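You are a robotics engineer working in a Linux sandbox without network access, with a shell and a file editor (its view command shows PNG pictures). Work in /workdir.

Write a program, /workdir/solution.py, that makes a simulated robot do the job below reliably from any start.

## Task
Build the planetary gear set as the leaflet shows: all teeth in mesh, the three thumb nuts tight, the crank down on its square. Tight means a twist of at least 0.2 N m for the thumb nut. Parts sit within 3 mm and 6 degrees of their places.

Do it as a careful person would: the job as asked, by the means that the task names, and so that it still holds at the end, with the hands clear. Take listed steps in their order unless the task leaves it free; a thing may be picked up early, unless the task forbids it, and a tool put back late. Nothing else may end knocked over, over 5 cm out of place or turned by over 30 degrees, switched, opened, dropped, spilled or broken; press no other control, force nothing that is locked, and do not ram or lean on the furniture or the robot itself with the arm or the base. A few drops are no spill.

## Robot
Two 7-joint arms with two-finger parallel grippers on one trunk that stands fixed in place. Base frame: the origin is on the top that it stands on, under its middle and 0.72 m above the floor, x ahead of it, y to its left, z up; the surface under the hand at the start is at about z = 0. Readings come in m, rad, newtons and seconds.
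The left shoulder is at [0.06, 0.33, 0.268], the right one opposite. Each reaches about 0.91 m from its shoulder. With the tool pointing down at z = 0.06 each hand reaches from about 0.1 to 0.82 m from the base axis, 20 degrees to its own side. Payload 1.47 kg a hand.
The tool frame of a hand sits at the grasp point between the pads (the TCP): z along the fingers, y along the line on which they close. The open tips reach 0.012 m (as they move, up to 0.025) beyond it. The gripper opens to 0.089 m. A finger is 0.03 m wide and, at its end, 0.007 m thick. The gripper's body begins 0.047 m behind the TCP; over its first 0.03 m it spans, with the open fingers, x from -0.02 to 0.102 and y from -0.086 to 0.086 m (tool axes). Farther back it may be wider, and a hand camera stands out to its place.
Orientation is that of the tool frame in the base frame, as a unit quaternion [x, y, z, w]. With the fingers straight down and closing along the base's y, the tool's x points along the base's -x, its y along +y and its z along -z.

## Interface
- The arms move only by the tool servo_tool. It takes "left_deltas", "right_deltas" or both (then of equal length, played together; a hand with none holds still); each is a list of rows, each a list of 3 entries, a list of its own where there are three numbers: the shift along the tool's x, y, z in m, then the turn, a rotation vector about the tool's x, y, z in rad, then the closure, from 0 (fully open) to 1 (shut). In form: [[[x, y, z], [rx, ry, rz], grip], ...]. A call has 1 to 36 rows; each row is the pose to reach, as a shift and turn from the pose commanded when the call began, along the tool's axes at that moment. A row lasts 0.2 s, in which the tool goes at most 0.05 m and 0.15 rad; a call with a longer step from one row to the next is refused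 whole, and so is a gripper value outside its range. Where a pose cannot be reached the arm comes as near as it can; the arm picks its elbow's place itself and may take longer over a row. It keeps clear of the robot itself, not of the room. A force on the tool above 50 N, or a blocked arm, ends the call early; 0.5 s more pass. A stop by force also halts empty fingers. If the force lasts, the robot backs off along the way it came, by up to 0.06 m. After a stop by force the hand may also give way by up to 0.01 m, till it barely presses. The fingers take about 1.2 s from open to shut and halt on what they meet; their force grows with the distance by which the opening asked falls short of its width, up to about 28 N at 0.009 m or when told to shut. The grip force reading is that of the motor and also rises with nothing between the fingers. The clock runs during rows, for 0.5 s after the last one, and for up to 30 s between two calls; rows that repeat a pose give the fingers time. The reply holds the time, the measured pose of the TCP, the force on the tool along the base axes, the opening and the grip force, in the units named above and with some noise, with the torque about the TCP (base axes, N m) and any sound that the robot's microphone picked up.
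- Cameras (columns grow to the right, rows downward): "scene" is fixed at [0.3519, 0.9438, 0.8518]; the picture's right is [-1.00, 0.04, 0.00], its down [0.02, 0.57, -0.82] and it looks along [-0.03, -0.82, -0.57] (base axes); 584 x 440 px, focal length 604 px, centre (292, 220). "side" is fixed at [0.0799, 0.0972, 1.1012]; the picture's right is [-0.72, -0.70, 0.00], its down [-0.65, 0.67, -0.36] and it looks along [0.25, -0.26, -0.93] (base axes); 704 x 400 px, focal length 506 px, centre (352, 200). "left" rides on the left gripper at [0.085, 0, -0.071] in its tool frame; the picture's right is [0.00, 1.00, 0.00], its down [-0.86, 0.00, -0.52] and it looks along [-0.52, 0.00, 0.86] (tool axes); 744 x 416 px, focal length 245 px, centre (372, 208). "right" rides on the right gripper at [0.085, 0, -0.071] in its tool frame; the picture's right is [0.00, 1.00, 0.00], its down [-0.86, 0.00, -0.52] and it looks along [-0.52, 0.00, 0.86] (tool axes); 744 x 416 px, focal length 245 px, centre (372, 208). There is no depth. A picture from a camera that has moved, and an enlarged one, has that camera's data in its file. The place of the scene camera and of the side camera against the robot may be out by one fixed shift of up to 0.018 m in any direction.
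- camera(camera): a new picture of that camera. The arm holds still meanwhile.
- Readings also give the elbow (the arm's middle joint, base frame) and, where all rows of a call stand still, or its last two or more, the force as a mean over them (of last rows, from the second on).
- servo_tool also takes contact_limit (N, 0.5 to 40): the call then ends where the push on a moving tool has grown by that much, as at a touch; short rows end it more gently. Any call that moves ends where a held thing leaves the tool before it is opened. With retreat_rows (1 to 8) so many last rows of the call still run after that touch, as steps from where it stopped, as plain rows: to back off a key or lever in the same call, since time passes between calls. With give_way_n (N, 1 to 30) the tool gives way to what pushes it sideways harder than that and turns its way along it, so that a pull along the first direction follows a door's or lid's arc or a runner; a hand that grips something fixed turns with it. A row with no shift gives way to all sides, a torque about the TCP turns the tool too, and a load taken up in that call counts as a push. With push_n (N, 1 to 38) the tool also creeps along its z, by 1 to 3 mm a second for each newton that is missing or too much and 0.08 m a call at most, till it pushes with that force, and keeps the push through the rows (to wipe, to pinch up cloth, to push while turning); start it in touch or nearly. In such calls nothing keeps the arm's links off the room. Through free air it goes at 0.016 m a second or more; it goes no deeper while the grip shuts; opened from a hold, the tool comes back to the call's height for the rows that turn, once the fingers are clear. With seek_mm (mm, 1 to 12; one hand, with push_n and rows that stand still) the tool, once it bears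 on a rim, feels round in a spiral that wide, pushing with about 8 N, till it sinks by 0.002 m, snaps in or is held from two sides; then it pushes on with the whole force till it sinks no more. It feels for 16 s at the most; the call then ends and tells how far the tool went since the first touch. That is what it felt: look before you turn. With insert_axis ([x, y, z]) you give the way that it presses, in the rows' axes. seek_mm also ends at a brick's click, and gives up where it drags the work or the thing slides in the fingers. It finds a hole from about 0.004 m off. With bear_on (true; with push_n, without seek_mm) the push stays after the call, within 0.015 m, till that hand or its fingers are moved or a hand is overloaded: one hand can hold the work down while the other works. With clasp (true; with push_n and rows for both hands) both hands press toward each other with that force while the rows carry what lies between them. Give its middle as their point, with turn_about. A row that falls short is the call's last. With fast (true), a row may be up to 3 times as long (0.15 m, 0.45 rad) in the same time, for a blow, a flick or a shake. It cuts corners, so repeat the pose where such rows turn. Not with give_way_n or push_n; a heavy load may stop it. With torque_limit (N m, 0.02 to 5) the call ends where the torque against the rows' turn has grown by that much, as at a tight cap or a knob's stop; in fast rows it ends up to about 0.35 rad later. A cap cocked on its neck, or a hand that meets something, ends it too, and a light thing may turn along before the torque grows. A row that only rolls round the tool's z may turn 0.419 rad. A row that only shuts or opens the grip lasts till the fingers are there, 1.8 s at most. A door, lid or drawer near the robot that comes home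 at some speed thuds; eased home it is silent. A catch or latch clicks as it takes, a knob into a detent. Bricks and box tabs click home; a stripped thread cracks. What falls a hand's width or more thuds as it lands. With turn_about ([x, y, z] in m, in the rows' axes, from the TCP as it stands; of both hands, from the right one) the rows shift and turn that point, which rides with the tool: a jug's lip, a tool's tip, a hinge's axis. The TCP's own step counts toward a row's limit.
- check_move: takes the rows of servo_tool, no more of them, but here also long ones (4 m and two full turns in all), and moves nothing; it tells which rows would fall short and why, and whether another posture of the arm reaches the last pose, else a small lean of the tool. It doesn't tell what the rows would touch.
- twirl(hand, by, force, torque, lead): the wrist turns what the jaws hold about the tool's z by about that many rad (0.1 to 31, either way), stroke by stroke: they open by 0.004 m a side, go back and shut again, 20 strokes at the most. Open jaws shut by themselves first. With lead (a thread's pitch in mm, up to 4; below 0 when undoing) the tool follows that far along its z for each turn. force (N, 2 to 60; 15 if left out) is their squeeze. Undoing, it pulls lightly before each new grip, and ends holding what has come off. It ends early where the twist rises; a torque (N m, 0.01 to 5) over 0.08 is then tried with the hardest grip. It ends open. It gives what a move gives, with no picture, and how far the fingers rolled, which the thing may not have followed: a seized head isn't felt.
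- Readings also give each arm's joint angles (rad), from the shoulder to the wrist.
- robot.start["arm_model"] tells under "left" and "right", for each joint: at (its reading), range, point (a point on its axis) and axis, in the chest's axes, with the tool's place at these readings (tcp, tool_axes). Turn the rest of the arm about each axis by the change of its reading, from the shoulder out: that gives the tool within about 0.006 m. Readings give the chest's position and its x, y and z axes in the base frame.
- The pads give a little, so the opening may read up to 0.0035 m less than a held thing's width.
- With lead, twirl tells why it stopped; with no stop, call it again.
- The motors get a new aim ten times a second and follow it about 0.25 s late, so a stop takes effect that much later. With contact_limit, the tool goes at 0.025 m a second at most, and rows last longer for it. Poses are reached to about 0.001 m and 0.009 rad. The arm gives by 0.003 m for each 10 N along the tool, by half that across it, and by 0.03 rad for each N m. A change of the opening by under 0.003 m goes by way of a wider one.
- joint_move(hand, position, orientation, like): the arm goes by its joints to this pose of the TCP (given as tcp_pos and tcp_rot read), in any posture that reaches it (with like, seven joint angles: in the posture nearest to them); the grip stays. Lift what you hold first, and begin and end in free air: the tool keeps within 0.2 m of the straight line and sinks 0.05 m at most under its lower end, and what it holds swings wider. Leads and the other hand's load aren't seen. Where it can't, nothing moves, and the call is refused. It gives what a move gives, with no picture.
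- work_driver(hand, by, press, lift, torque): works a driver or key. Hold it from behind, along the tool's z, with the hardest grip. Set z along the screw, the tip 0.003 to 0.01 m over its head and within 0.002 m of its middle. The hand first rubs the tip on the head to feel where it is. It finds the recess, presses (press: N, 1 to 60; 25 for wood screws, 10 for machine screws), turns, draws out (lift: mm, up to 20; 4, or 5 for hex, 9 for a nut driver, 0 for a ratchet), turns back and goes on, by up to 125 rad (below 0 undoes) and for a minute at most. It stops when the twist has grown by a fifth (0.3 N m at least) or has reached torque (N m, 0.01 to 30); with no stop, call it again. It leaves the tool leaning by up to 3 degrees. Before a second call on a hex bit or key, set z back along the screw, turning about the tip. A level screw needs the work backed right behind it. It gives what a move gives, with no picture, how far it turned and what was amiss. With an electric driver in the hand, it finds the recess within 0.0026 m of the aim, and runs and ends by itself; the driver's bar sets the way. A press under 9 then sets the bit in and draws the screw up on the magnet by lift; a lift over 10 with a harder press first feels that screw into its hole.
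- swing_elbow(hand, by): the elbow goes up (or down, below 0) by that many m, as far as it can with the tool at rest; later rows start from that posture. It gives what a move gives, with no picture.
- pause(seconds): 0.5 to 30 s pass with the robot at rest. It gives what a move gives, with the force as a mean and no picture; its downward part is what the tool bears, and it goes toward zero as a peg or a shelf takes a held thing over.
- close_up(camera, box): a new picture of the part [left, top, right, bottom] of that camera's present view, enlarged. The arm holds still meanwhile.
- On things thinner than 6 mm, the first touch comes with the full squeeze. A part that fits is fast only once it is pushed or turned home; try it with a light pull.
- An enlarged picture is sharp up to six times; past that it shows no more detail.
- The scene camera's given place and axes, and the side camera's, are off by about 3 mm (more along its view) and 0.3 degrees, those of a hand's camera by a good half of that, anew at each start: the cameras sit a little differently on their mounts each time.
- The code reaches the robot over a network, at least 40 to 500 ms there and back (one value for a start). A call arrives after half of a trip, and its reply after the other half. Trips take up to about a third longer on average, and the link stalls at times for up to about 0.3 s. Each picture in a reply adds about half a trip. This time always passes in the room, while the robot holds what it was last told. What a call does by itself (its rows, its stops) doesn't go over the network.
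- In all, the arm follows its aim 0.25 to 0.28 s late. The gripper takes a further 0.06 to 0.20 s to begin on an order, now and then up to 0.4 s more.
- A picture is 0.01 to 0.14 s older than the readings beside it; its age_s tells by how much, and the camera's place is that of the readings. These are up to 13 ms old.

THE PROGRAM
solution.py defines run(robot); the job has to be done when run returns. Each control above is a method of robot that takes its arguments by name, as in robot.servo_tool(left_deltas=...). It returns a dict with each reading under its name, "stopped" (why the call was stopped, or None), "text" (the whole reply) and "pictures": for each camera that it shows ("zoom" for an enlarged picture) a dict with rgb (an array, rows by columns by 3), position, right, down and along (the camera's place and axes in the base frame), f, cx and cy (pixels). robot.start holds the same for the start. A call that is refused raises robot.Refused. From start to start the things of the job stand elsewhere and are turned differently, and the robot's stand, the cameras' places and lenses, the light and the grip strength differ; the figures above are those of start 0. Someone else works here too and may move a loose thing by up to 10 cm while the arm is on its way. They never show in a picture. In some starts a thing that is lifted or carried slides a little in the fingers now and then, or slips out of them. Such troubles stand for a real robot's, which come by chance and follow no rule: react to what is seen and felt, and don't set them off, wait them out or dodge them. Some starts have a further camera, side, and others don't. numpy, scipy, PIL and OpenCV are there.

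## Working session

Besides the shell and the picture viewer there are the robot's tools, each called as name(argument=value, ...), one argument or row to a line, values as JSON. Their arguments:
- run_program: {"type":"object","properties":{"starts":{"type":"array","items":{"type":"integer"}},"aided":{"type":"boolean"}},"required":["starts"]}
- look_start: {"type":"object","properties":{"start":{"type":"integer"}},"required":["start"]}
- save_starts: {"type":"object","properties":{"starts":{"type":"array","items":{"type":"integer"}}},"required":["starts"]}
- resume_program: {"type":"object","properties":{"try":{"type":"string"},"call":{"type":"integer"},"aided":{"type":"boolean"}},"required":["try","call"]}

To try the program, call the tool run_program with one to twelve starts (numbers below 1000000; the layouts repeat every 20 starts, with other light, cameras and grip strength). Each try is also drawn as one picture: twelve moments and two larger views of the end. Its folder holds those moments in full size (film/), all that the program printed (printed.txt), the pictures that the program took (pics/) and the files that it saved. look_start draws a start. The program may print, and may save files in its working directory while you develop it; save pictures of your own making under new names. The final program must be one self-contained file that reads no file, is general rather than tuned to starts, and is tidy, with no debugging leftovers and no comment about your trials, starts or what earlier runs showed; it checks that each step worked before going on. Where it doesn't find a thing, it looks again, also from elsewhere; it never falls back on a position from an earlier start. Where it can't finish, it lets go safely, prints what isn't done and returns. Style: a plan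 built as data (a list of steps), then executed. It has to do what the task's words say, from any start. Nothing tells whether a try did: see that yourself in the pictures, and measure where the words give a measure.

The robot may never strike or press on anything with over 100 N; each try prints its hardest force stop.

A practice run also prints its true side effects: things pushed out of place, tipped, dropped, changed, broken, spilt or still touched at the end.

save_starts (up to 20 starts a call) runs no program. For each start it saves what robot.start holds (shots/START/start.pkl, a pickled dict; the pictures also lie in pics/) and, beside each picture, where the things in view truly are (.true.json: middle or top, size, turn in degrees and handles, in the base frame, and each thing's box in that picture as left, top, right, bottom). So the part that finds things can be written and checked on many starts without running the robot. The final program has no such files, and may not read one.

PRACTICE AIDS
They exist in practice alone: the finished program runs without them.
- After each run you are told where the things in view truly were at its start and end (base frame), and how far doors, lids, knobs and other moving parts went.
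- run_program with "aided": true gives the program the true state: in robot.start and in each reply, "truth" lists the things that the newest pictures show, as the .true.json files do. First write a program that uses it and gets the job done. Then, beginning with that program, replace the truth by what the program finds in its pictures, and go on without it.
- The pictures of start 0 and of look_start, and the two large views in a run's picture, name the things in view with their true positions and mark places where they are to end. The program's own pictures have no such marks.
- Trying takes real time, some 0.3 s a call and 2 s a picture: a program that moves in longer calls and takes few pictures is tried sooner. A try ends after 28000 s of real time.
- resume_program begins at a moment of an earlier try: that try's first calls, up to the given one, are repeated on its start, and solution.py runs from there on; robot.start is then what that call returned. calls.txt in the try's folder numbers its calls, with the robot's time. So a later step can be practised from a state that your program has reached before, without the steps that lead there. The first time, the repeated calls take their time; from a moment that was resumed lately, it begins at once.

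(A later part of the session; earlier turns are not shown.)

```bash
cd /workdir; sed -n '/STEP ring/,$p' runs/013_start0/log.txt | grep -v "built \(sun\|planet\)" | cut -c1-900 | head -70; for s in 5 12 16; do echo == $s; grep -E "STEP|stop|ODD|TROUBLE|check|fell" runs/013_start$s/log.txt | cut -c1-330; done
```

```text
STEP ring gear in mesh 391.8
   approach right [ 493.23    5.38   28.9     0.      0.   -142.1 ] 0.0 6
      ODD {"right joints allow a turn about the tool's z of": [3.142, -3.665]}
   seen [444.77  64.8    0.     0.     0.     2.99] 0.71 2
      ODD {"right joints allow a turn about the tool's z of": [3.665, -3.665]}
   close [444.67  65.     0.     0.     0.     3.02] [-0.1   0.19  0.49] 0.717 1043
      ODD {"right joints allow a turn about the tool's z of": [3.665, -3.665]}
      ODD {"right joints allow a turn about the tool's z of": [3.665, -3.665]}
      ODD {"right joints allow a turn about the tool's z of": [3.665, -3.665]}
   gripped [-0.56  0.04  0.8  -0.   -0.36  0.01] 18.3 [0.8, 1.0, 0.3] 28.0
      ODD {"right joints allow a turn about the tool's z of": [3.665, -3.665]}
      ODD {"right joints allow a turn about the tool's z of": [3.316, -2.793]}
   in hand [0.04 0.5  0.  ] [0.07 0.14 0.28] 0.717 822 [0.06 0.06 0.13 0.95 1.06 0.71]
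   plate [-0.21 -0.05 -0.19  1.81] 0.712 281 [ 405.75 -140.27   -0.1     0.      0.     -0.06]
      ODD {"right joints allow a turn about the tool's z of": [3.316, -2.793]}
      ODD {"right joints allow a turn about the tool's z of": [3.142, -2.967]}
      ODD {"right joints allow a turn about the tool's z of": [3.142, -2.967]}
      ODD {"right joints allow a turn about the tool's z of": [3.142, -2.967]}
      ODD {"right joints allow a turn about the tool's z of": [3.142, -2.967]}
      ODD {"right joints allow a turn about the tool's z of": [3.142, -2.967]}
   ready [ 0.79 -0.07 23.88] [ 0.23  0.22 -0.35] [0.3, 0.7, -1.5] [-0.014, 0.089, 0.319, 2.478, -0.054, 0.585, -0.157]
      ODD {"right joints allow a turn about the tool's z of": [3.316, -3.665]}
   down [-0.14  0.71  0.37] [-2.1, -0.4, 3.7] [-0.1, -0.07, 0.01] 18.3
      ODD {"right joints allow a turn about the tool's z of": [3.316, -3.665]}
      ODD {"right joints allow a turn about the tool's z of": [3.142, -2.793]}
      ODD {"right joints allow a turn about the tool's z of": [3.316, -2.793]}
   plate [-0.09  0.24 -0.16 -0.92] 0.686 342 [ 405.66 -140.04   -0.26    0.      0.     -0.11]
     built ring gear [-0.28  0.49 10.    0.    0.   -5.01] [-0.27  0.49  3.98] 0.74 1027
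STEP bridge on the studs 423.3
   approach right [ 445.4  -357.22   31.48    0.      0.    174.56] 0.0 5
      ODD {"right joints allow a turn about the tool's z of": [2.967, -2.967]}
   seen [ 443.75 -355.3    -0.      0.      0.     24.57] 0.714 2
      ODD {"right joints allow a turn about the tool's z of": [2.967, -3.142]}
   close [ 443.66 -355.02   -0.      0.      0.     24.47] [-0.09  0.29 -1.63] 0.846 546
      ODD {"right joints allow a turn about the tool's z of": [2.967, -3.142]}
      ODD {"right joints allow a turn about the tool's z of": [3.142, -3.84]}
      ODD {"right joints allow a turn about the tool's z of": [2.967, -3.142]}
      ODD {"right joints allow a turn about the tool's z of": [2.967, -3.142]}
   gripped [ 0.52  0.44  0.72  0.    0.   -0.29] 38.0 [0.1, 0.4, -0.5] 27.6
      ODD {"right joints allow a turn about the tool's z of": [2.967, -2.967]}
      ODD {"right joints allow a turn about the tool's z of": [2.094, -4.014]}
   in hand [-0.66 -0.03 -0.49] [-0.04  0.07  0.11] 0.768 428 [0.08 0.05 0.12 2.45 2.45 1.39]
   plate [ 0.23 -0.03  0.31 -0.58] 0.89 183 [ 405.9  -140.07    0.05    0.      0.     -0.15]
      ODD {"right joints allow a turn about the tool's z of": [1.92, -4.014]}
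      ODD {"right joints allow a turn about the tool's z of": [1.92, -4.014]}
      ODD {"right joints allow a turn about the tool's z of": [1.92, -4.014]}
      ODD {"right joints allow a turn about the tool's z of": [2.094, -4.014]}
      ODD {"right joints allow a turn about the tool's z of": [2.094, -4.014]}
   ready [ 1.    0.11 24.76] [-0.01 -0.04  0.08] [0.0, -0.1, -0.1] [0.033, -0.047, 0.471, 2.485, 0.038, 0.702, 1.005]
      ODD {"right joints allow a turn about the tool's z of": [1.92, -4.014], 'stopped in row 14 (right hand)': "the force on the tool changed by as much as was asked; the commanded pose now lies on the row's line, as far along as the tool got"}
   down [-0.6   0.51 -0.74] [1.1, 0.0, -0.5] [-0.01, -0.08, 0.0] 38.0
      ODD {"right joints allow a turn about the tool's z of": [1.92, -4.014]}
      ODD {"right joints allow a turn about the tool's z of": [2.094, -4.014]}
      ODD {"right joints allow a turn about the tool's z of": [2.094, -4.014]}
   plate [-0.32  0.04 -0.24 -0.01] 0.746 284 [ 405.58 -140.03   -0.19    0.      0.     -0.15]
     built ring gear [-0.43  0.58 10.    0.    0.   -4.88] [-0.15  0.09  2.13] 0.684 1032
     built bridge [-1.08  0.3  46.    0.    0.   -0.01] [-1.08  0.31 -1.65] 0.61 482
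STEP thumb nut 1 tight 451.7
   approach right [ 346.3  -306.46   35.29    0.      0.   -180.  ] 0.0 5
      ODD {"right joints allow a turn about the tool's z of": [3.84, -4.014]}
   seen [ 344.16 -306.11   -0.      0.      0.      0.  ] 0.807 2
      ODD {"right joints allow a turn about the tool's z of": [3.665, -3.84]}
   close [ 344.21 -305.83   -0.      0.      0.      0.01] [0.05 0.28 0.04] 0.74 188
      ODD {"right joints allow a turn about the tool's z of": [3.491, -3.316]}
      ODD {"right joints allow a turn about the tool's z of": [3.491, -3.316]}
      ODD {"right joints allow a turn about the tool's z of": [3.491, -3.316]}
      ODD {"right joints allow a turn about the tool's z of": [3.491, -3.316]}
   gripped [-0.19  0.17  0.31 -0.11 -0.11 -0.  ] 25.6 [0.6, 0.2, 0.4] 27.8
      ODD {"right joints allow a turn about the tool's z of": [3.84, -3.84]}
      ODD {"right joints allow a turn about the tool's z of": [3.142, -2.967]}
== 5
      ODD {"left joints allow a turn about the tool's z of": [1.745, -4.189]}
      ODD {"left joints allow a turn about the tool's z of": [2.094, -4.014]}
      ODD {"right joints allow a turn about the tool's z of": [5.061, -2.443]}
      ODD {"right joints allow a turn about the tool's z of": [5.411, -3.316]}
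      ODD {"right joints allow a turn about the tool's z of": [3.665, -2.443]}
      ODD {"right joints allow a turn about the tool's z of": [4.014, -2.793]}
      ODD {"left joints allow a turn about the tool's z of": [4.363, -4.363]}
      ODD {"left joints allow a turn about the tool's z of": [3.142, -5.76]}
      ODD {"left joints allow a turn about the tool's z of": [2.443, -3.665]}
STEP bush on the middle pin 30.1
      ODD {"left joints allow a turn about the tool's z of": [1.571, -5.585]}
      ODD {"left joints allow a turn about the tool's z of": [3.665, -3.491]}
      ODD {"left joints allow a turn about the tool's z of": [5.585, -1.571]}
      ODD {"left joints allow a turn about the tool's z of": [3.84, -2.269]}
      ODD {"left joints allow a turn about the tool's z of": [4.014, -2.967]}
      ODD {"left joints allow a turn about the tool's z of": [4.538, -2.967]}
      ODD {"left joints allow a turn about the tool's z of": [4.538, -2.967]}
      ODD {"left joints allow a turn about the tool's z of": [4.538, -2.967]}
      ODD {"left joints allow a turn about the tool's z of": [4.538, -2.967]}
      ODD {"left joints allow a turn about the tool's z of": [4.538, -2.967]}
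      ODD {"left joints allow a turn about the tool's z of": [4.538, -2.967]}
      ODD {"left joints allow a turn about the tool's z of": [3.84, -2.269]}
      ODD {"left joints allow a turn about the tool's z of": [3.491, -3.665]}
      ODD {"left joints allow a turn about the tool's z of": [3.491, -3.665]}
      ODD {"left joints allow a turn about the tool's z of": [3.491, -3.665]}
      ODD {"left joints allow a turn about the tool's z of": [3.491, -3.665]}
      ODD {"left joints allow a turn about the tool's z of": [3.491, -3.665]}
      ODD {"left joints allow a turn about the tool's z of": [3.491, -3.665], 'stopped in row 20 (left hand)': "the force on the tool changed by as much as was asked; the commanded pose now lies on the row's line, as far along as the tool got"}
      ODD {"left joints allow a turn about the tool's z of": [3.491, -3.665]}
      ODD {"left joints allow a turn about the tool's z of": [3.491, -3.665]}
      ODD {"left joints allow a turn about the tool's z of": [3.142, -3.665]}
STEP bush on stud 1 82.0
      ODD {"left joints allow a turn about the tool's z of": [3.665, -3.316]}
      ODD {"left joints allow a turn about the tool's z of": [3.665, -3.84]}
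      ODD {"left joints allow a turn about the tool's z of": [3.665, -3.84]}
      ODD {"left joints allow a turn about the tool's z of": [3.665, -3.84]}
      ODD {"left joints allow a turn about the tool's z of": [3.665, -3.84]}
      ODD {"left joints allow a turn about the tool's z of": [3.665, -3.84]}
      ODD {"left joints allow a turn about the tool's z of": [3.665, -3.316]}
      ODD {"left joints allow a turn about the tool's z of": [3.84, -3.142]}
      ODD {"left joints allow a turn about the tool's z of": [3.665, -3.142]}
      ODD {"left joints allow a turn about the tool's z of": [3.84, -3.142]}
      ODD {"left joints allow a turn about the tool's z of": [3.84, -3.142]}
      ODD {"left joints allow a turn about the tool's z of": [3.84, -3.142], 'stopped in row 32 (left hand)': "the force on the tool changed by as much as was asked; the commanded pose now lies on the row's line, as far along as the tool got"}
      ODD {"left joints allow a turn about the tool's z of": [3.84, -3.142]}
      ODD {"left joints allow a turn about the tool's z of": [3.84, -3.142]}
      ODD {"left joints allow a turn about the tool's z of": [3.665, -2.967]}
STEP bush on stud 2 110.3
      ODD {"left joints allow a turn about the tool's z of": [4.538, -2.618]}
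      ODD {"left joints allow a turn about the tool's z of": [2.793, -4.014]}
      ODD {"right joints allow a turn about the tool's z of": [4.363, -4.363]}
      ODD {"right joints allow a turn about the tool's z of": [1.222, -5.061]}
      ODD {"right joints allow a turn about the tool's z of": [3.142, -2.967]}
      ODD {"right joints allow a turn about the tool's z of": [5.061, -1.047]}
      ODD {"right joints allow a turn about the tool's z of": [2.793, -4.189]}
      ODD {"right joints allow a turn about the tool's z of": [2.793, -4.189]}
      ODD {"right joints allow a turn about the tool's z of": [2.793, -4.189]}
      ODD {"right joints allow a turn about the tool's z of": [2.793, -4.189]}
      ODD {"right joints allow a turn about the tool's z of": [2.793, -4.189]}
      ODD {"right joints allow a turn about the tool's z of": [2.793, -4.189]}
      ODD {"right joints allow a turn about the tool's z of": [1.92, -4.189]}
      ODD {"right joints allow a turn about the tool's z of": [1.92, -4.189]}
      ODD {"right joints allow a turn about the tool's z of": [1.745, -4.189]}
      ODD {"right joints allow a turn about the tool's z of": [1.745, -4.189]}
      ODD {"right joints allow a turn about the tool's z of": [1.745, -4.189]}
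      ODD {"right joints allow a turn about the tool's z of": [1.745, -4.189]}
      ODD {"right joints allow a turn about the tool's z of": [1.745, -4.189]}
      ODD {"right joints allow a turn about the tool's z of": [1.92, -4.189], 'stopped in row 32 (right hand)': "the force on the tool changed by as much as was asked; the commanded pose now lies on the row's line, as far along as the tool got"}
      ODD {"right joints allow a turn about the tool's z of": [1.92, -4.189]}
      ODD {"right joints allow a turn about the tool's z of": [1.745, -4.189]}
      ODD {"right joints allow a turn about the tool's z of": [1.92, -4.189]}
STEP bush on stud 3 164.9
      ODD {"right joints allow a turn about the tool's z of": [3.491, -3.665]}
      ODD {"right joints allow a turn about the tool's z of": [3.491, -3.491]}
      ODD {"right joints allow a turn about the tool's z of": [3.491, -3.665]}
      ODD {"right joints allow a turn about the tool's z of": [3.491, -3.665]}
      ODD {"right joints allow a turn about the tool's z of": [3.491, -3.665]}
      ODD {"right joints allow a turn about the tool's z of": [3.491, -3.491]}
      ODD {"right joints allow a turn about the tool's z of": [3.316, -3.142]}
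      ODD {"right joints allow a turn about the tool's z of": [3.142, -2.967]}
      ODD {"right joints allow a turn about the tool's z of": [3.142, -2.967]}
      ODD {"right joints allow a turn about the tool's z of": [3.142, -2.967]}
      ODD {"right joints allow a turn about the tool's z of": [3.142, -2.967]}
      ODD {"right joints allow a turn about the tool's z of": [3.142, -2.967]}
      ODD {"right joints allow a turn about the tool's z of": [3.142, -2.967], 'stopped in row 32 (right hand)': "the force on the tool changed by as much as was asked; the commanded pose now lies on the row's line, as far along as the tool got"}
      ODD {"right joints allow a turn about the tool's z of": [3.142, -2.967]}
      ODD {"right joints allow a turn about the tool's z of": [3.142, -2.967]}
      ODD {"right joints allow a turn about the tool's z of": [3.316, -3.142]}
STEP sun gear on the middle bush 197.2
      ODD {"right joints allow a turn about the tool's z of": [3.316, -2.967]}
      ODD {"right joints allow a turn about the tool's z of": [4.014, -2.094]}
      ODD {"left joints allow a turn about the tool's z of": [4.363, -3.142]}
      ODD {"left joints allow a turn about the tool's z of": [3.316, -3.316]}
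      ODD {"left joints allow a turn about the tool's z of": [3.491, -3.316]}
      ODD {"left joints allow a turn about the tool's z of": [3.491, -3.316]}
      ODD {"left joints allow a turn about the tool's z of": [3.491, -3.316]}
      ODD {"left joints allow a turn about the tool's z of": [3.491, -3.316]}
      ODD {"left joints allow a turn about the tool's z of": [3.491, -3.316]}
      ODD {"left joints allow a turn about the tool's z of": [3.491, -3.316]}
      ODD {"left joints allow a turn about the tool's z of": [3.491, -3.316]}
      ODD {"left joints allow a turn about the tool's z of": [3.491, -3.665]}
      ODD {"left joints allow a turn about the tool's z of": [3.142, -3.665]}
      ODD {"left joints allow a turn about the tool's z of": [3.491, -3.665]}
      ODD {"left joints allow a turn about the tool's z of": [3.491, -3.665]}
      ODD {"left joints allow a turn about the tool's z of": [3.491, -3.665]}
      ODD {"left joints allow a turn about the tool's z of": [3.491, -3.665]}
      ODD {"left joints allow a turn about the tool's z of": [3.491, -3.665]}
      ODD {"left joints allow a turn about the tool's z of": [3.491, -3.665]}
      ODD {"left joints allow a turn about the tool's z of": [3.491, -3.665]}
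STEP planet gear 1 in mesh 236.9
      ODD {"left joints allow a turn about the tool's z of": [3.142, -2.967]}
      ODD {"left joints allow a turn about the tool's z of": [3.84, -2.967]}
      ODD {"left joints allow a turn about the tool's z of": [3.84, -3.491]}
      ODD {"left joints allow a turn about the tool's z of": [3.84, -3.491]}
      ODD {"left joints allow a turn about the tool's z of": [3.84, -3.491]}
< truncated lines 188-486 >
      ODD {"left joints allow a turn about the tool's z of": [4.189, -2.793]}
      ODD {"left joints allow a turn about the tool's z of": [4.014, -2.793]}
      ODD {"left joints allow a turn about the tool's z of": [4.014, -2.793]}
STEP planet gear 2 in mesh 340.0
      ODD {"left joints allow a turn about the tool's z of": [3.84, -0.349]}
      ODD {"left joints allow a turn about the tool's z of": [1.745, -0.698]}
      ODD {"left joints allow a turn about the tool's z of": [1.745, -1.396]}
      ODD {"left joints allow a turn about the tool's z of": [1.745, -1.222]}
      ODD {"left joints allow a turn about the tool's z of": [1.745, -1.396]}
      ODD {"left joints allow a turn about the tool's z of": [1.745, -1.047]}
      ODD {"left joints allow a turn about the tool's z of": [1.745, -1.396]}
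      ODD {"left joints allow a turn about the tool's z of": [1.745, -1.396]}
      ODD {"left joints allow a turn about the tool's z of": [1.745, -0.524]}
      ODD {"left joints allow a turn about the tool's z of": [3.84, -2.793]}
      ODD {"left joints allow a turn about the tool's z of": [3.84, -2.793]}
      ODD {"left joints allow a turn about the tool's z of": [3.84, -2.793]}
      ODD {"left joints allow a turn about the tool's z of": [3.84, -2.793]}
      ODD {"left joints allow a turn about the tool's z of": [3.84, -2.793]}
      ODD {"left joints allow a turn about the tool's z of": [3.84, -2.793]}
      ODD {"left joints allow a turn about the tool's z of": [3.84, -2.793]}
      ODD {"left joints allow a turn about the tool's z of": [3.84, -3.491], 'stopped in row 20 (left hand)': "the force on the tool changed by as much as was asked; the commanded pose now lies on the row's line, as far along as the tool got"}
      ODD {"left joints allow a turn about the tool's z of": [3.84, -3.491]}
      ODD {"left joints allow a turn about the tool's z of": [3.84, -2.793]}
      ODD {"left joints allow a turn about the tool's z of": [3.84, -2.793]}
STEP planet gear 3 in mesh 381.4
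      ODD {"left joints allow a turn about the tool's z of": [3.142, -4.014]}
      ODD {"left joints allow a turn about the tool's z of": [1.92, -4.014]}
      ODD {"right joints allow a turn about the tool's z of": [4.363, -3.142]}
      ODD {"right joints allow a turn about the tool's z of": [2.443, -3.84]}
      ODD {"right joints allow a turn about the tool's z of": [1.396, -3.665]}
      ODD {"right joints allow a turn about the tool's z of": [1.047, -3.665]}
      ODD {"right joints allow a turn about the tool's z of": [1.047, -3.665]}
      ODD {"right joints allow a turn about the tool's z of": [1.047, -3.665]}
      ODD {"right joints allow a turn about the tool's z of": [1.222, -3.665]}
      ODD {"right joints allow a turn about the tool's z of": [1.222, -3.665]}
      ODD {"right joints allow a turn about the tool's z of": [1.047, -3.665]}
      ODD {"right joints allow a turn about the tool's z of": [1.745, -3.84]}
      ODD {"right joints allow a turn about the tool's z of": [4.189, -2.618]}
      ODD {"right joints allow a turn about the tool's z of": [4.189, -2.618]}
      ODD {"right joints allow a turn about the tool's z of": [4.189, -2.618]}
      ODD {"right joints allow a turn about the tool's z of": [4.189, -2.618]}
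      ODD {"right joints allow a turn about the tool's z of": [4.189, -2.618]}
      ODD {"right joints allow a turn about the tool's z of": [4.189, -2.618]}
      ODD {"right joints allow a turn about the tool's z of": [4.189, -2.618]}
      ODD {"right joints allow a turn about the tool's z of": [3.491, -2.618], 'stopped in row 20 (right hand)': "the force on the tool changed by as much as was asked; the commanded pose now lies on the row's line, as far along as the tool got"}
      ODD {"right joints allow a turn about the tool's z of": [3.491, -2.618]}
      ODD {"right joints allow a turn about the tool's z of": [4.189, -2.618]}
      ODD {"right joints allow a turn about the tool's z of": [4.189, -2.618]}
STEP ring gear in mesh 435.5
      ODD {"right joints allow a turn about the tool's z of": [2.967, -3.665]}
      ODD {"right joints allow a turn about the tool's z of": [3.491, -3.84]}
      ODD {"right joints allow a turn about the tool's z of": [3.491, -3.84]}
      ODD {"right joints allow a turn about the tool's z of": [3.491, -3.84]}
      ODD {"right joints allow a turn about the tool's z of": [3.491, -3.84]}
      ODD {"right joints allow a turn about the tool's z of": [3.491, -3.84]}
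      ODD {"right joints allow a turn about the tool's z of": [3.491, -3.84]}
      ODD {"right joints allow a turn about the tool's z of": [3.491, -3.84]}
      ODD {"right joints allow a turn about the tool's z of": [3.491, -3.84]}
      ODD {"right joints allow a turn about the tool's z of": [1.92, -4.887]}
      ODD {"right joints allow a turn about the tool's z of": [1.92, -4.887]}
      ODD {"right joints allow a turn about the tool's z of": [1.92, -4.887]}
      ODD {"right joints allow a turn about the tool's z of": [1.92, -4.887]}
      ODD {"right joints allow a turn about the tool's z of": [1.92, -4.887]}
      ODD {"right joints allow a turn about the tool's z of": [1.92, -4.887]}
      ODD {"right joints allow a turn about the tool's z of": [1.92, -4.887]}
      ODD {"right joints allow a turn about the tool's z of": [2.618, -4.887], 'stopped in row 14 (right hand)': "the force on the tool changed by as much as was asked; the commanded pose now lies on the row's line, as far along as the tool got"}
      ODD {"right joints allow a turn about the tool's z of": [2.618, -4.887]}
      ODD {"right joints allow a turn about the tool's z of": [1.92, -4.887]}
      ODD {"right joints allow a turn about the tool's z of": [1.92, -4.189]}
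STEP bridge on the studs 476.8
      ODD {"right joints allow a turn about the tool's z of": [2.967, -3.142]}
      ODD {"right joints allow a turn about the tool's z of": [2.967, -3.142]}
      ODD {"right joints allow a turn about the tool's z of": [3.142, -3.84]}
      ODD {"right joints allow a turn about the tool's z of": [3.142, -3.84]}
      ODD {"right joints allow a turn about the tool's z of": [2.967, -3.142]}
      ODD {"right joints allow a turn about the tool's z of": [3.665, -2.443]}
      ODD {"right joints allow a turn about the tool's z of": [3.665, -2.443]}
      ODD {"right joints allow a turn about the tool's z of": [3.665, -2.443]}
      ODD {"right joints allow a turn about the tool's z of": [3.665, -2.443]}
      ODD {"right joints allow a turn about the tool's z of": [3.491, -2.443]}
      ODD {"right joints allow a turn about the tool's z of": [3.665, -2.443]}
      ODD {"right joints allow a turn about the tool's z of": [3.491, -2.443], 'stopped in row 13 (right hand)': "the force on the tool changed by as much as was asked; the commanded pose now lies on the row's line, as far along as the tool got"}
      ODD {"right joints allow a turn about the tool's z of": [3.491, -2.443]}
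      ODD {"right joints allow a turn about the tool's z of": [3.491, -2.443]}
      ODD {"right joints allow a turn about the tool's z of": [3.665, -2.443]}
      ODD {"right joints allow a turn about the tool's z of": [3.665, -2.443]}
STEP thumb nut 1 tight 509.5
      ODD {"right joints allow a turn about the tool's z of": [3.142, -3.665]}
      ODD {"right joints allow a turn about the tool's z of": [3.142, -2.967]}
      ODD {"right joints allow a turn about the tool's z of": [3.142, -2.967]}
      ODD {"right joints allow a turn about the tool's z of": [3.142, -2.967]}
      ODD {"right joints allow a turn about the tool's z of": [3.142, -2.967]}
      ODD {"right joints allow a turn about the tool's z of": [3.142, -2.967]}
      ODD {"right joints allow a turn about the tool's z of": [3.142, -2.967]}
      ODD {"right joints allow a turn about the tool's z of": [3.142, -2.967]}
      ODD {"right joints allow a turn about the tool's z of": [2.967, -2.967]}
      ODD {"right joints allow a turn about the tool's z of": [2.967, -2.967]}
      ODD {"right joints allow a turn about the tool's z of": [2.967, -2.967]}
      ODD {"right joints allow a turn about the tool's z of": [3.142, -2.967]}
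      ODD {"right joints allow a turn about the tool's z of": [3.142, -2.967]}
      ODD {"right joints allow a turn about the tool's z of": [2.967, -2.967]}
      ODD {"right joints allow a turn about the tool's z of": [3.142, -2.967]}
      ODD {"right joints allow a turn about the tool's z of": [3.142, -2.967]}
      ODD {"right joints allow a turn about the tool's z of": [3.142, -3.142], 'stopped in row 9 (right hand)': "the force on the tool changed by as much as was asked; the commanded pose now lies on the row's line, as far along as the tool got"}
stopped: the twist at the wrist rose to the torque asked for [-0.23 -0.03 -1.3 ]
      ODD {"right joints allow a turn about the tool's z of": [3.491, -2.618]}
      ODD {"right joints allow a turn about the tool's z of": [3.491, -2.443]}
      ODD {"right joints allow a turn about the tool's z of": [3.491, -2.443]}
STEP thumb nut 2 tight 710.1
      ODD {"right joints allow a turn about the tool's z of": [4.014, -2.793]}
      ODD {"right joints allow a turn about the tool's z of": [4.014, -2.793]}
      ODD {"right joints allow a turn about the tool's z of": [3.142, -2.967]}
      ODD {"right joints allow a turn about the tool's z of": [3.142, -2.967]}
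      ODD {"right joints allow a turn about the tool's z of": [3.142, -2.967]}
      ODD {"right joints allow a turn about the tool's z of": [3.142, -2.967]}
      ODD {"right joints allow a turn about the tool's z of": [3.142, -2.967]}
      ODD {"right joints allow a turn about the tool's z of": [4.014, -2.793]}
      ODD {"right joints allow a turn about the tool's z of": [4.014, -2.094]}
      ODD {"right joints allow a turn about the tool's z of": [4.014, -2.094]}
      ODD {"right joints allow a turn about the tool's z of": [4.014, -2.094]}
      ODD {"right joints allow a turn about the tool's z of": [3.84, -2.094], 'stopped in row 9 (right hand)': "the force on the tool changed by as much as was asked; the commanded pose now lies on the row's line, as far along as the tool got"}
stopped: the twist at the wrist rose to the torque asked for [-1.83 -0.33 -1.58]
      ODD {"right joints allow a turn about the tool's z of": [1.571, -4.363]}
      ODD {"right joints allow a turn about the tool's z of": [1.745, -4.363]}
      ODD {"right joints allow a turn about the tool's z of": [1.745, -4.363]}
STEP thumb nut 3 tight 892.3
      ODD {"right joints allow a turn about the tool's z of": [2.967, -3.84]}
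      ODD {"right joints allow a turn about the tool's z of": [2.967, -3.84]}
      ODD {"right joints allow a turn about the tool's z of": [3.491, -3.84]}
      ODD {"right joints allow a turn about the tool's z of": [3.491, -3.84]}
      ODD {"right joints allow a turn about the tool's z of": [3.491, -3.84]}
      ODD {"right joints allow a turn about the tool's z of": [2.967, -3.84]}
      ODD {"right joints allow a turn about the tool's z of": [3.84, -2.967]}
      ODD {"right joints allow a turn about the tool's z of": [3.84, -2.967]}
      ODD {"right joints allow a turn about the tool's z of": [3.316, -2.967]}
      ODD {"right joints allow a turn about the tool's z of": [3.316, -2.967]}
      ODD {"right joints allow a turn about the tool's z of": [3.316, -2.967]}
      ODD {"right joints allow a turn about the tool's z of": [3.316, -2.967]}
      ODD {"right joints allow a turn about the tool's z of": [3.316, -2.967]}
      ODD {"right joints allow a turn about the tool's z of": [3.84, -2.967], 'stopped in row 7 (right hand)': "the force on the tool changed by as much as was asked; the commanded pose now lies on the row's line, as far along as the tool got"}
stopped: the twist at the wrist rose to the torque asked for [-0.21 -0.01 -1.88]
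      ODD {"right joints allow a turn about the tool's z of": [1.571, -5.236]}
      ODD {"right joints allow a turn about the tool's z of": [1.571, -5.236]}
      ODD {"right joints allow a turn about the tool's z of": [1.571, -5.236]}
STEP crank down on the square 1082.5
      ODD {"right joints allow a turn about the tool's z of": [3.665, -2.269]}
      ODD {"right joints allow a turn about the tool's z of": [3.665, -2.443]}
      ODD {"right joints allow a turn about the tool's z of": [4.538, -3.142]}
      ODD {"right joints allow a turn about the tool's z of": [3.84, -3.142]}
      ODD {"right joints allow a turn about the tool's z of": [3.84, -3.142]}
      ODD {"right joints allow a turn about the tool's z of": [3.84, -3.142]}
      ODD {"right joints allow a turn about the tool's z of": [3.84, -3.142]}
      ODD {"right joints allow a turn about the tool's z of": [3.665, -2.443]}
      ODD {"right joints allow a turn about the tool's z of": [4.014, -2.618]}
      ODD {"right joints allow a turn about the tool's z of": [4.014, -2.618]}
      ODD {"right joints allow a turn about the tool's z of": [4.014, -2.793]}
      ODD {"right joints allow a turn about the tool's z of": [4.014, -2.793]}
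      ODD {"right joints allow a turn about the tool's z of": [4.014, -2.793]}
      ODD {"right joints allow a turn about the tool's z of": [4.014, -2.618]}
      ODD {"right joints allow a turn about the tool's z of": [3.316, -2.793], 'stopped in row 11 (right hand)': "the force on the tool changed by as much as was asked; the commanded pose now lies on the row's line, as far along as the tool got"}
      ODD {"right joints allow a turn about the tool's z of": [3.316, -2.793]}
      ODD {"right joints allow a turn about the tool's z of": [4.014, -2.793]}
      ODD {"right joints allow a turn about the tool's z of": [4.014, -2.793]}
== 16
      ODD {"left joints allow a turn about the tool's z of": [2.618, -4.189]}
      ODD {"left joints allow a turn about the tool's z of": [2.793, -4.014]}
      ODD {"right joints allow a turn about the tool's z of": [6.283, -2.443]}
      ODD {"right joints allow a turn about the tool's z of": [5.411, -3.316]}
      ODD {"right joints allow a turn about the tool's z of": [3.665, -2.443]}
      ODD {"right joints allow a turn about the tool's z of": [4.014, -2.793]}
      ODD {"left joints allow a turn about the tool's z of": [4.363, -3.142]}
      ODD {"left joints allow a turn about the tool's z of": [3.142, -5.76]}
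      ODD {"left joints allow a turn about the tool's z of": [2.443, -3.84]}
STEP bush on the middle pin 32.3
      ODD {"left joints allow a turn about the tool's z of": [1.047, -5.585]}
      ODD {"left joints allow a turn about the tool's z of": [2.967, -3.142]}
      ODD {"left joints allow a turn about the tool's z of": [5.061, -1.222]}
      ODD {"left joints allow a turn about the tool's z of": [3.316, -4.363]}
      ODD {"left joints allow a turn about the tool's z of": [3.316, -3.665]}
TROUBLE the bush has moved
```

```bash
cd /workdir; sed -i '/odd = {k/d; /if odd: note/d' src/f_hand.py; mkdir -p keep; cp -r src keep/src_013; sed -n '/STEP thumb nut 1/,/STEP thumb nut 2/p' runs/013_start0/log.txt | grep -v ODD | grep -v "built \(sun\|planet\|ring\)" | cut -c1-260 | grep -vE "^(right|left|chest)" ; grep twirl runs/013_start0/calls.txt | head -5; for s in 0 5 12; do echo == $s; grep -B7 "STEP crank" runs/013_start$s/log.txt | grep "sun\|plate"; sed -n '/STEP crank/,$p' runs/013_start$s/log.txt | grep -v ODD | grep -v "built \(planet\|ring\|bridge\)" | cut -c1-200; done
```

```text
STEP thumb nut 1 tight 451.7
   approach right [ 346.3  -306.46   35.29    0.      0.   -180.  ] 0.0 5
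   seen [ 344.16 -306.11   -0.      0.      0.      0.  ] 0.807 2
   close [ 344.21 -305.83   -0.      0.      0.      0.01] [0.05 0.28 0.04] 0.74 188
   gripped [-0.19  0.17  0.31 -0.11 -0.11 -0.  ] 25.6 [0.6, 0.2, 0.4] 27.8
   in hand [ 0.93 -0.23 -1.43] [-0.08  0.35 -0.01] 0.785 133 [ 0.38  0.08  0.43  7.86  9.42 59.99]
   plate [-0.32 -0.24 -0.12  0.56] 0.641 334 [ 405.26 -140.26   -0.31    0.      0.     -0.11]
   ready [-0.9   0.06 18.59] [ 0.08 -0.26 -0.11] [0.7, 0.0, 0.4] [0.183, 0.084, 0.267, 2.321, -0.035, 0.752, -0.038]
   down [-0.41 -0.07  5.18] [-0.1, 0.3, 1.0] [0.03, 0.02, 0.02] 25.6
   twirl None clock: 538.3
fingers rolled: 18.5
strokes: 7 [1.13 0.66 2.07]
   twirl None clock: 599.8
fingers rolled: 15.708
strokes: 6 [ 2.26  1.59 -0.62]
   twirl the twist at the wrist rose to the torque asked for clock: 634.3
fingers rolled: 3.613
strokes: 4
stopped: the twist at the wrist rose to the torque asked for [ 0.17  0.12 -2.22]
   plate [ 0.29 -0.1  -0.07 -0.48] 0.792 255 [ 405.55 -140.37   -0.37    0.      0.     -0.14]
     built bridge [-0.7   0.47 46.    0.    0.    0.11] [0.38 0.16 2.16] 0.786 424
     built thumb nut [48.05 -0.2  52.    0.    0.   72.13] [ 0.05 -0.2   0.05] 0.611 164
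STEP thumb nut 2 tight 638.5
339 538.3 s twirl
340 599.8 s twirl
341 634.3 s twirl
366 729.5 s twirl
367 791.2 s twirl
== 0
     built sun gear [ -0.2    0.45  13.     0.     0.   105.68] [-0.28 -0.68  1.56] 0.551 299
STEP crank down on the square 1010.2
   approach right [ 265.86 -502.59   33.22    0.      0.     85.85] 0.067 10
   seen [ 264.19 -502.07   -0.      0.      0.    -95.59] 0.593 2
   close [ 264.05 -502.15   -0.      0.      0.    -95.38] [-0.13 -0.08  3.71] 0.628 478
   gripped [-0.8  -0.52  0.78 -0.25  0.07  0.19] 26.8 [-0.2, -0.4, 1.4] 27.5
   in hand [-0.39 -0.18  0.78] [-0.18  0.11 -0.03] 0.564 355 [0.19 0.07 0.17 4.24 2.2  1.62]
   plate [-0.08 -0.25 -0.25 -0.2 ] 0.824 151 [ 405.61 -140.62   -0.14    0.      0.     -0.12]
   ready [ 0.02  0.1  19.43] [ 0.02 -0.3  -0.15] [0.4, -0.1, -0.1] [-0.035, -0.08, 0.536, 2.473, 0.061, 0.744, 0.182]
   down [0.09 0.42 0.73] [0.9, -0.3, 1.0] [0.01, -0.01, 0.02] 26.8
   plate [ 0.26  0.42 -0.21 -0.6 ] 0.807 192 [ 405.87 -140.2    -0.35    0.      0.     -0.15]
     built sun gear [ -0.7    0.12  13.     0.     0.   105.74] [-0.5  -0.33  0.97] 0.651 211
     built crank [-1.33 -0.81 63.    0.    0.   16.12] [-1.33 -0.8   2.2 ] 0.516 480
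== 5
     built sun gear [-0.31 -0.79 13.    0.    0.   58.57] [-0.21  0.07  5.16] 0.667 258
STEP crank down on the square 950.6
   approach right [ 535.8  -487.03   33.22    0.      0.   -170.97] 0.002 9
   seen [ 536.06 -485.9    -0.      0.      0.   -170.63] 0.593 2
   close [ 536.45 -485.47   -0.      0.      0.   -170.64] [ 0.39  0.43 -0.13] 0.612 464
   gripped [-0.24  0.07  0.38  0.32 -0.26 -0.07] 26.9 [-0.7, -0.3, 0.0] 27.8
   in hand [-2.6  -0.12  2.6 ] [ 0.48  1.23 -0.14] 0.56 327 [0.3  0.09 0.26 8.37 6.04 1.85]
   plate [-0.28 -0.77  0.09  0.53] 0.855 138 [ 406.2  -141.     -0.11    0.      0.     -0.06]
   ready [-0.04 -0.3  18.86] [-0.42  0.23 -0.01] [0.0, -0.6, 0.5] [0.251, -0.059, 0.244, 2.464, 0.017, 0.761, -0.539]
   down [ 0.63  0.39 18.77] [0.2, -0.3, 0.7] [0.01, 0.02, 0.03] 26.9
   down [ 0.47  0.49 18.75] [-0.3, -0.1, 0.9] [0.02, -0.03, -0.04] 26.9
   in hand [-2.56  0.2   1.4 ] [-0.16  2.8   0.05] 0.597 326 [0.27 0.1  0.26 8.94 6.06 1.41]
   plate [-0.26  0.06 -0.02  0.15] 0.826 132 [ 405.94 -140.94   -0.12    0.      0.     -0.05]
TROUBLE stopped in row 2 (right hand): the force on the tool changed by as much as was asked; the commanded pose now lies on the row's line, as far along as the tool got
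== 12
     built sun gear [ 0.13  0.38 13.    0.    0.   43.9 ] [ -0.43   0.27 -26.76] 0.653 292
STEP crank down on the square 1082.5
   approach right [ 457.01 -472.03   33.22    0.      0.   -160.82] 0.007 16
   seen [ 457.39 -474.11   -0.      0.      0.   -159.6 ] 0.572 2
   close [ 457.74 -474.33   -0.      0.      0.   -160.16] [ 0.35 -0.22 -9.69] 0.598 464
   gripped [ 0.08 -0.48 -0.72  0.21 -0.15 -0.26] 26.8 [0.9, -0.3, -1.1] 28.3
   in hand [-0.2  -0.02  3.09] [0.28 0.18 0.59] 0.465 312 [0.47 0.12 0.46 8.74 7.53 2.46]
   plate [-0.1  -0.41 -0.53 -1.39] 0.897 136 [ 406.44 -140.11   -0.37    0.      0.      0.11]
   ready [-0.38 -0.34 18.45] [ 0.12 -0.18  0.42] [0.4, -0.1, -0.6] [-0.202, -0.075, 0.707, 2.475, 0.068, 0.735, -0.309]
   down [0.66 0.17 0.36] [-0.2, -0.3, 1.0] [-0.02, 0.02, 0.0] 26.8
   plate [-0.05 -0.23  0.01  0.56] 0.869 145 [ 406.4  -140.33   -0.36    0.      0.      0.14]
     built sun gear [ 0.54  0.71 13.    0.    0.   43.75] [ 0.41  0.34 -2.61] 0.49 161
     built crank [   0.85    0.43   63.      0.      0.   -136.99] [  0.84   0.43 -13.87] 0.493 463
```

View /workdir/runs/013_start0/film.png

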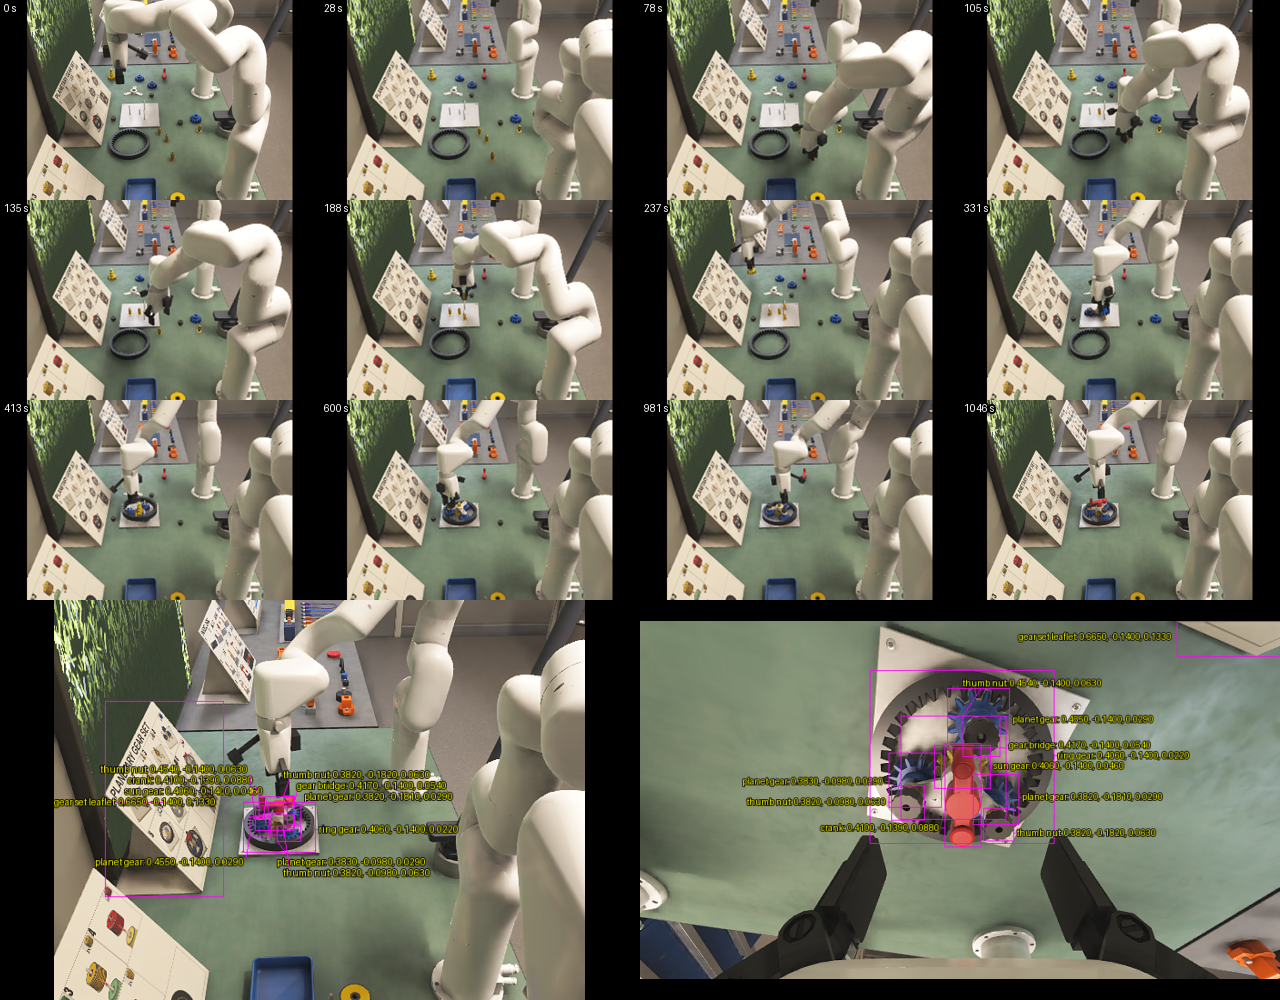

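```bash
cd /workdir; ls; wc -l src/*.py; ls runs | tail -20; df -h /workdir | tail -1
```

```text
dev
keep
lay.py
pics
runs
shots
solution.py
src
start0
   80 src/a_head.py
  131 src/b_shape.py
  113 src/c_parts.py
  149 src/d_view.py
  145 src/e_find.py
  188 src/f_hand.py
   58 src/g_plan.py
  335 src/h_build.py
 1199 total
008_start21
008_start23
008_start24
008_start26
008_start27
008_start30
008_start33
008_start35
008_start38
009_start8
010_start8
011_start0
011_start12
011_start16
011_start5
012_start0
013_start0
013_start12
013_start16
013_start5
/dev/vda        252G  1.8G   80G   3% /
```

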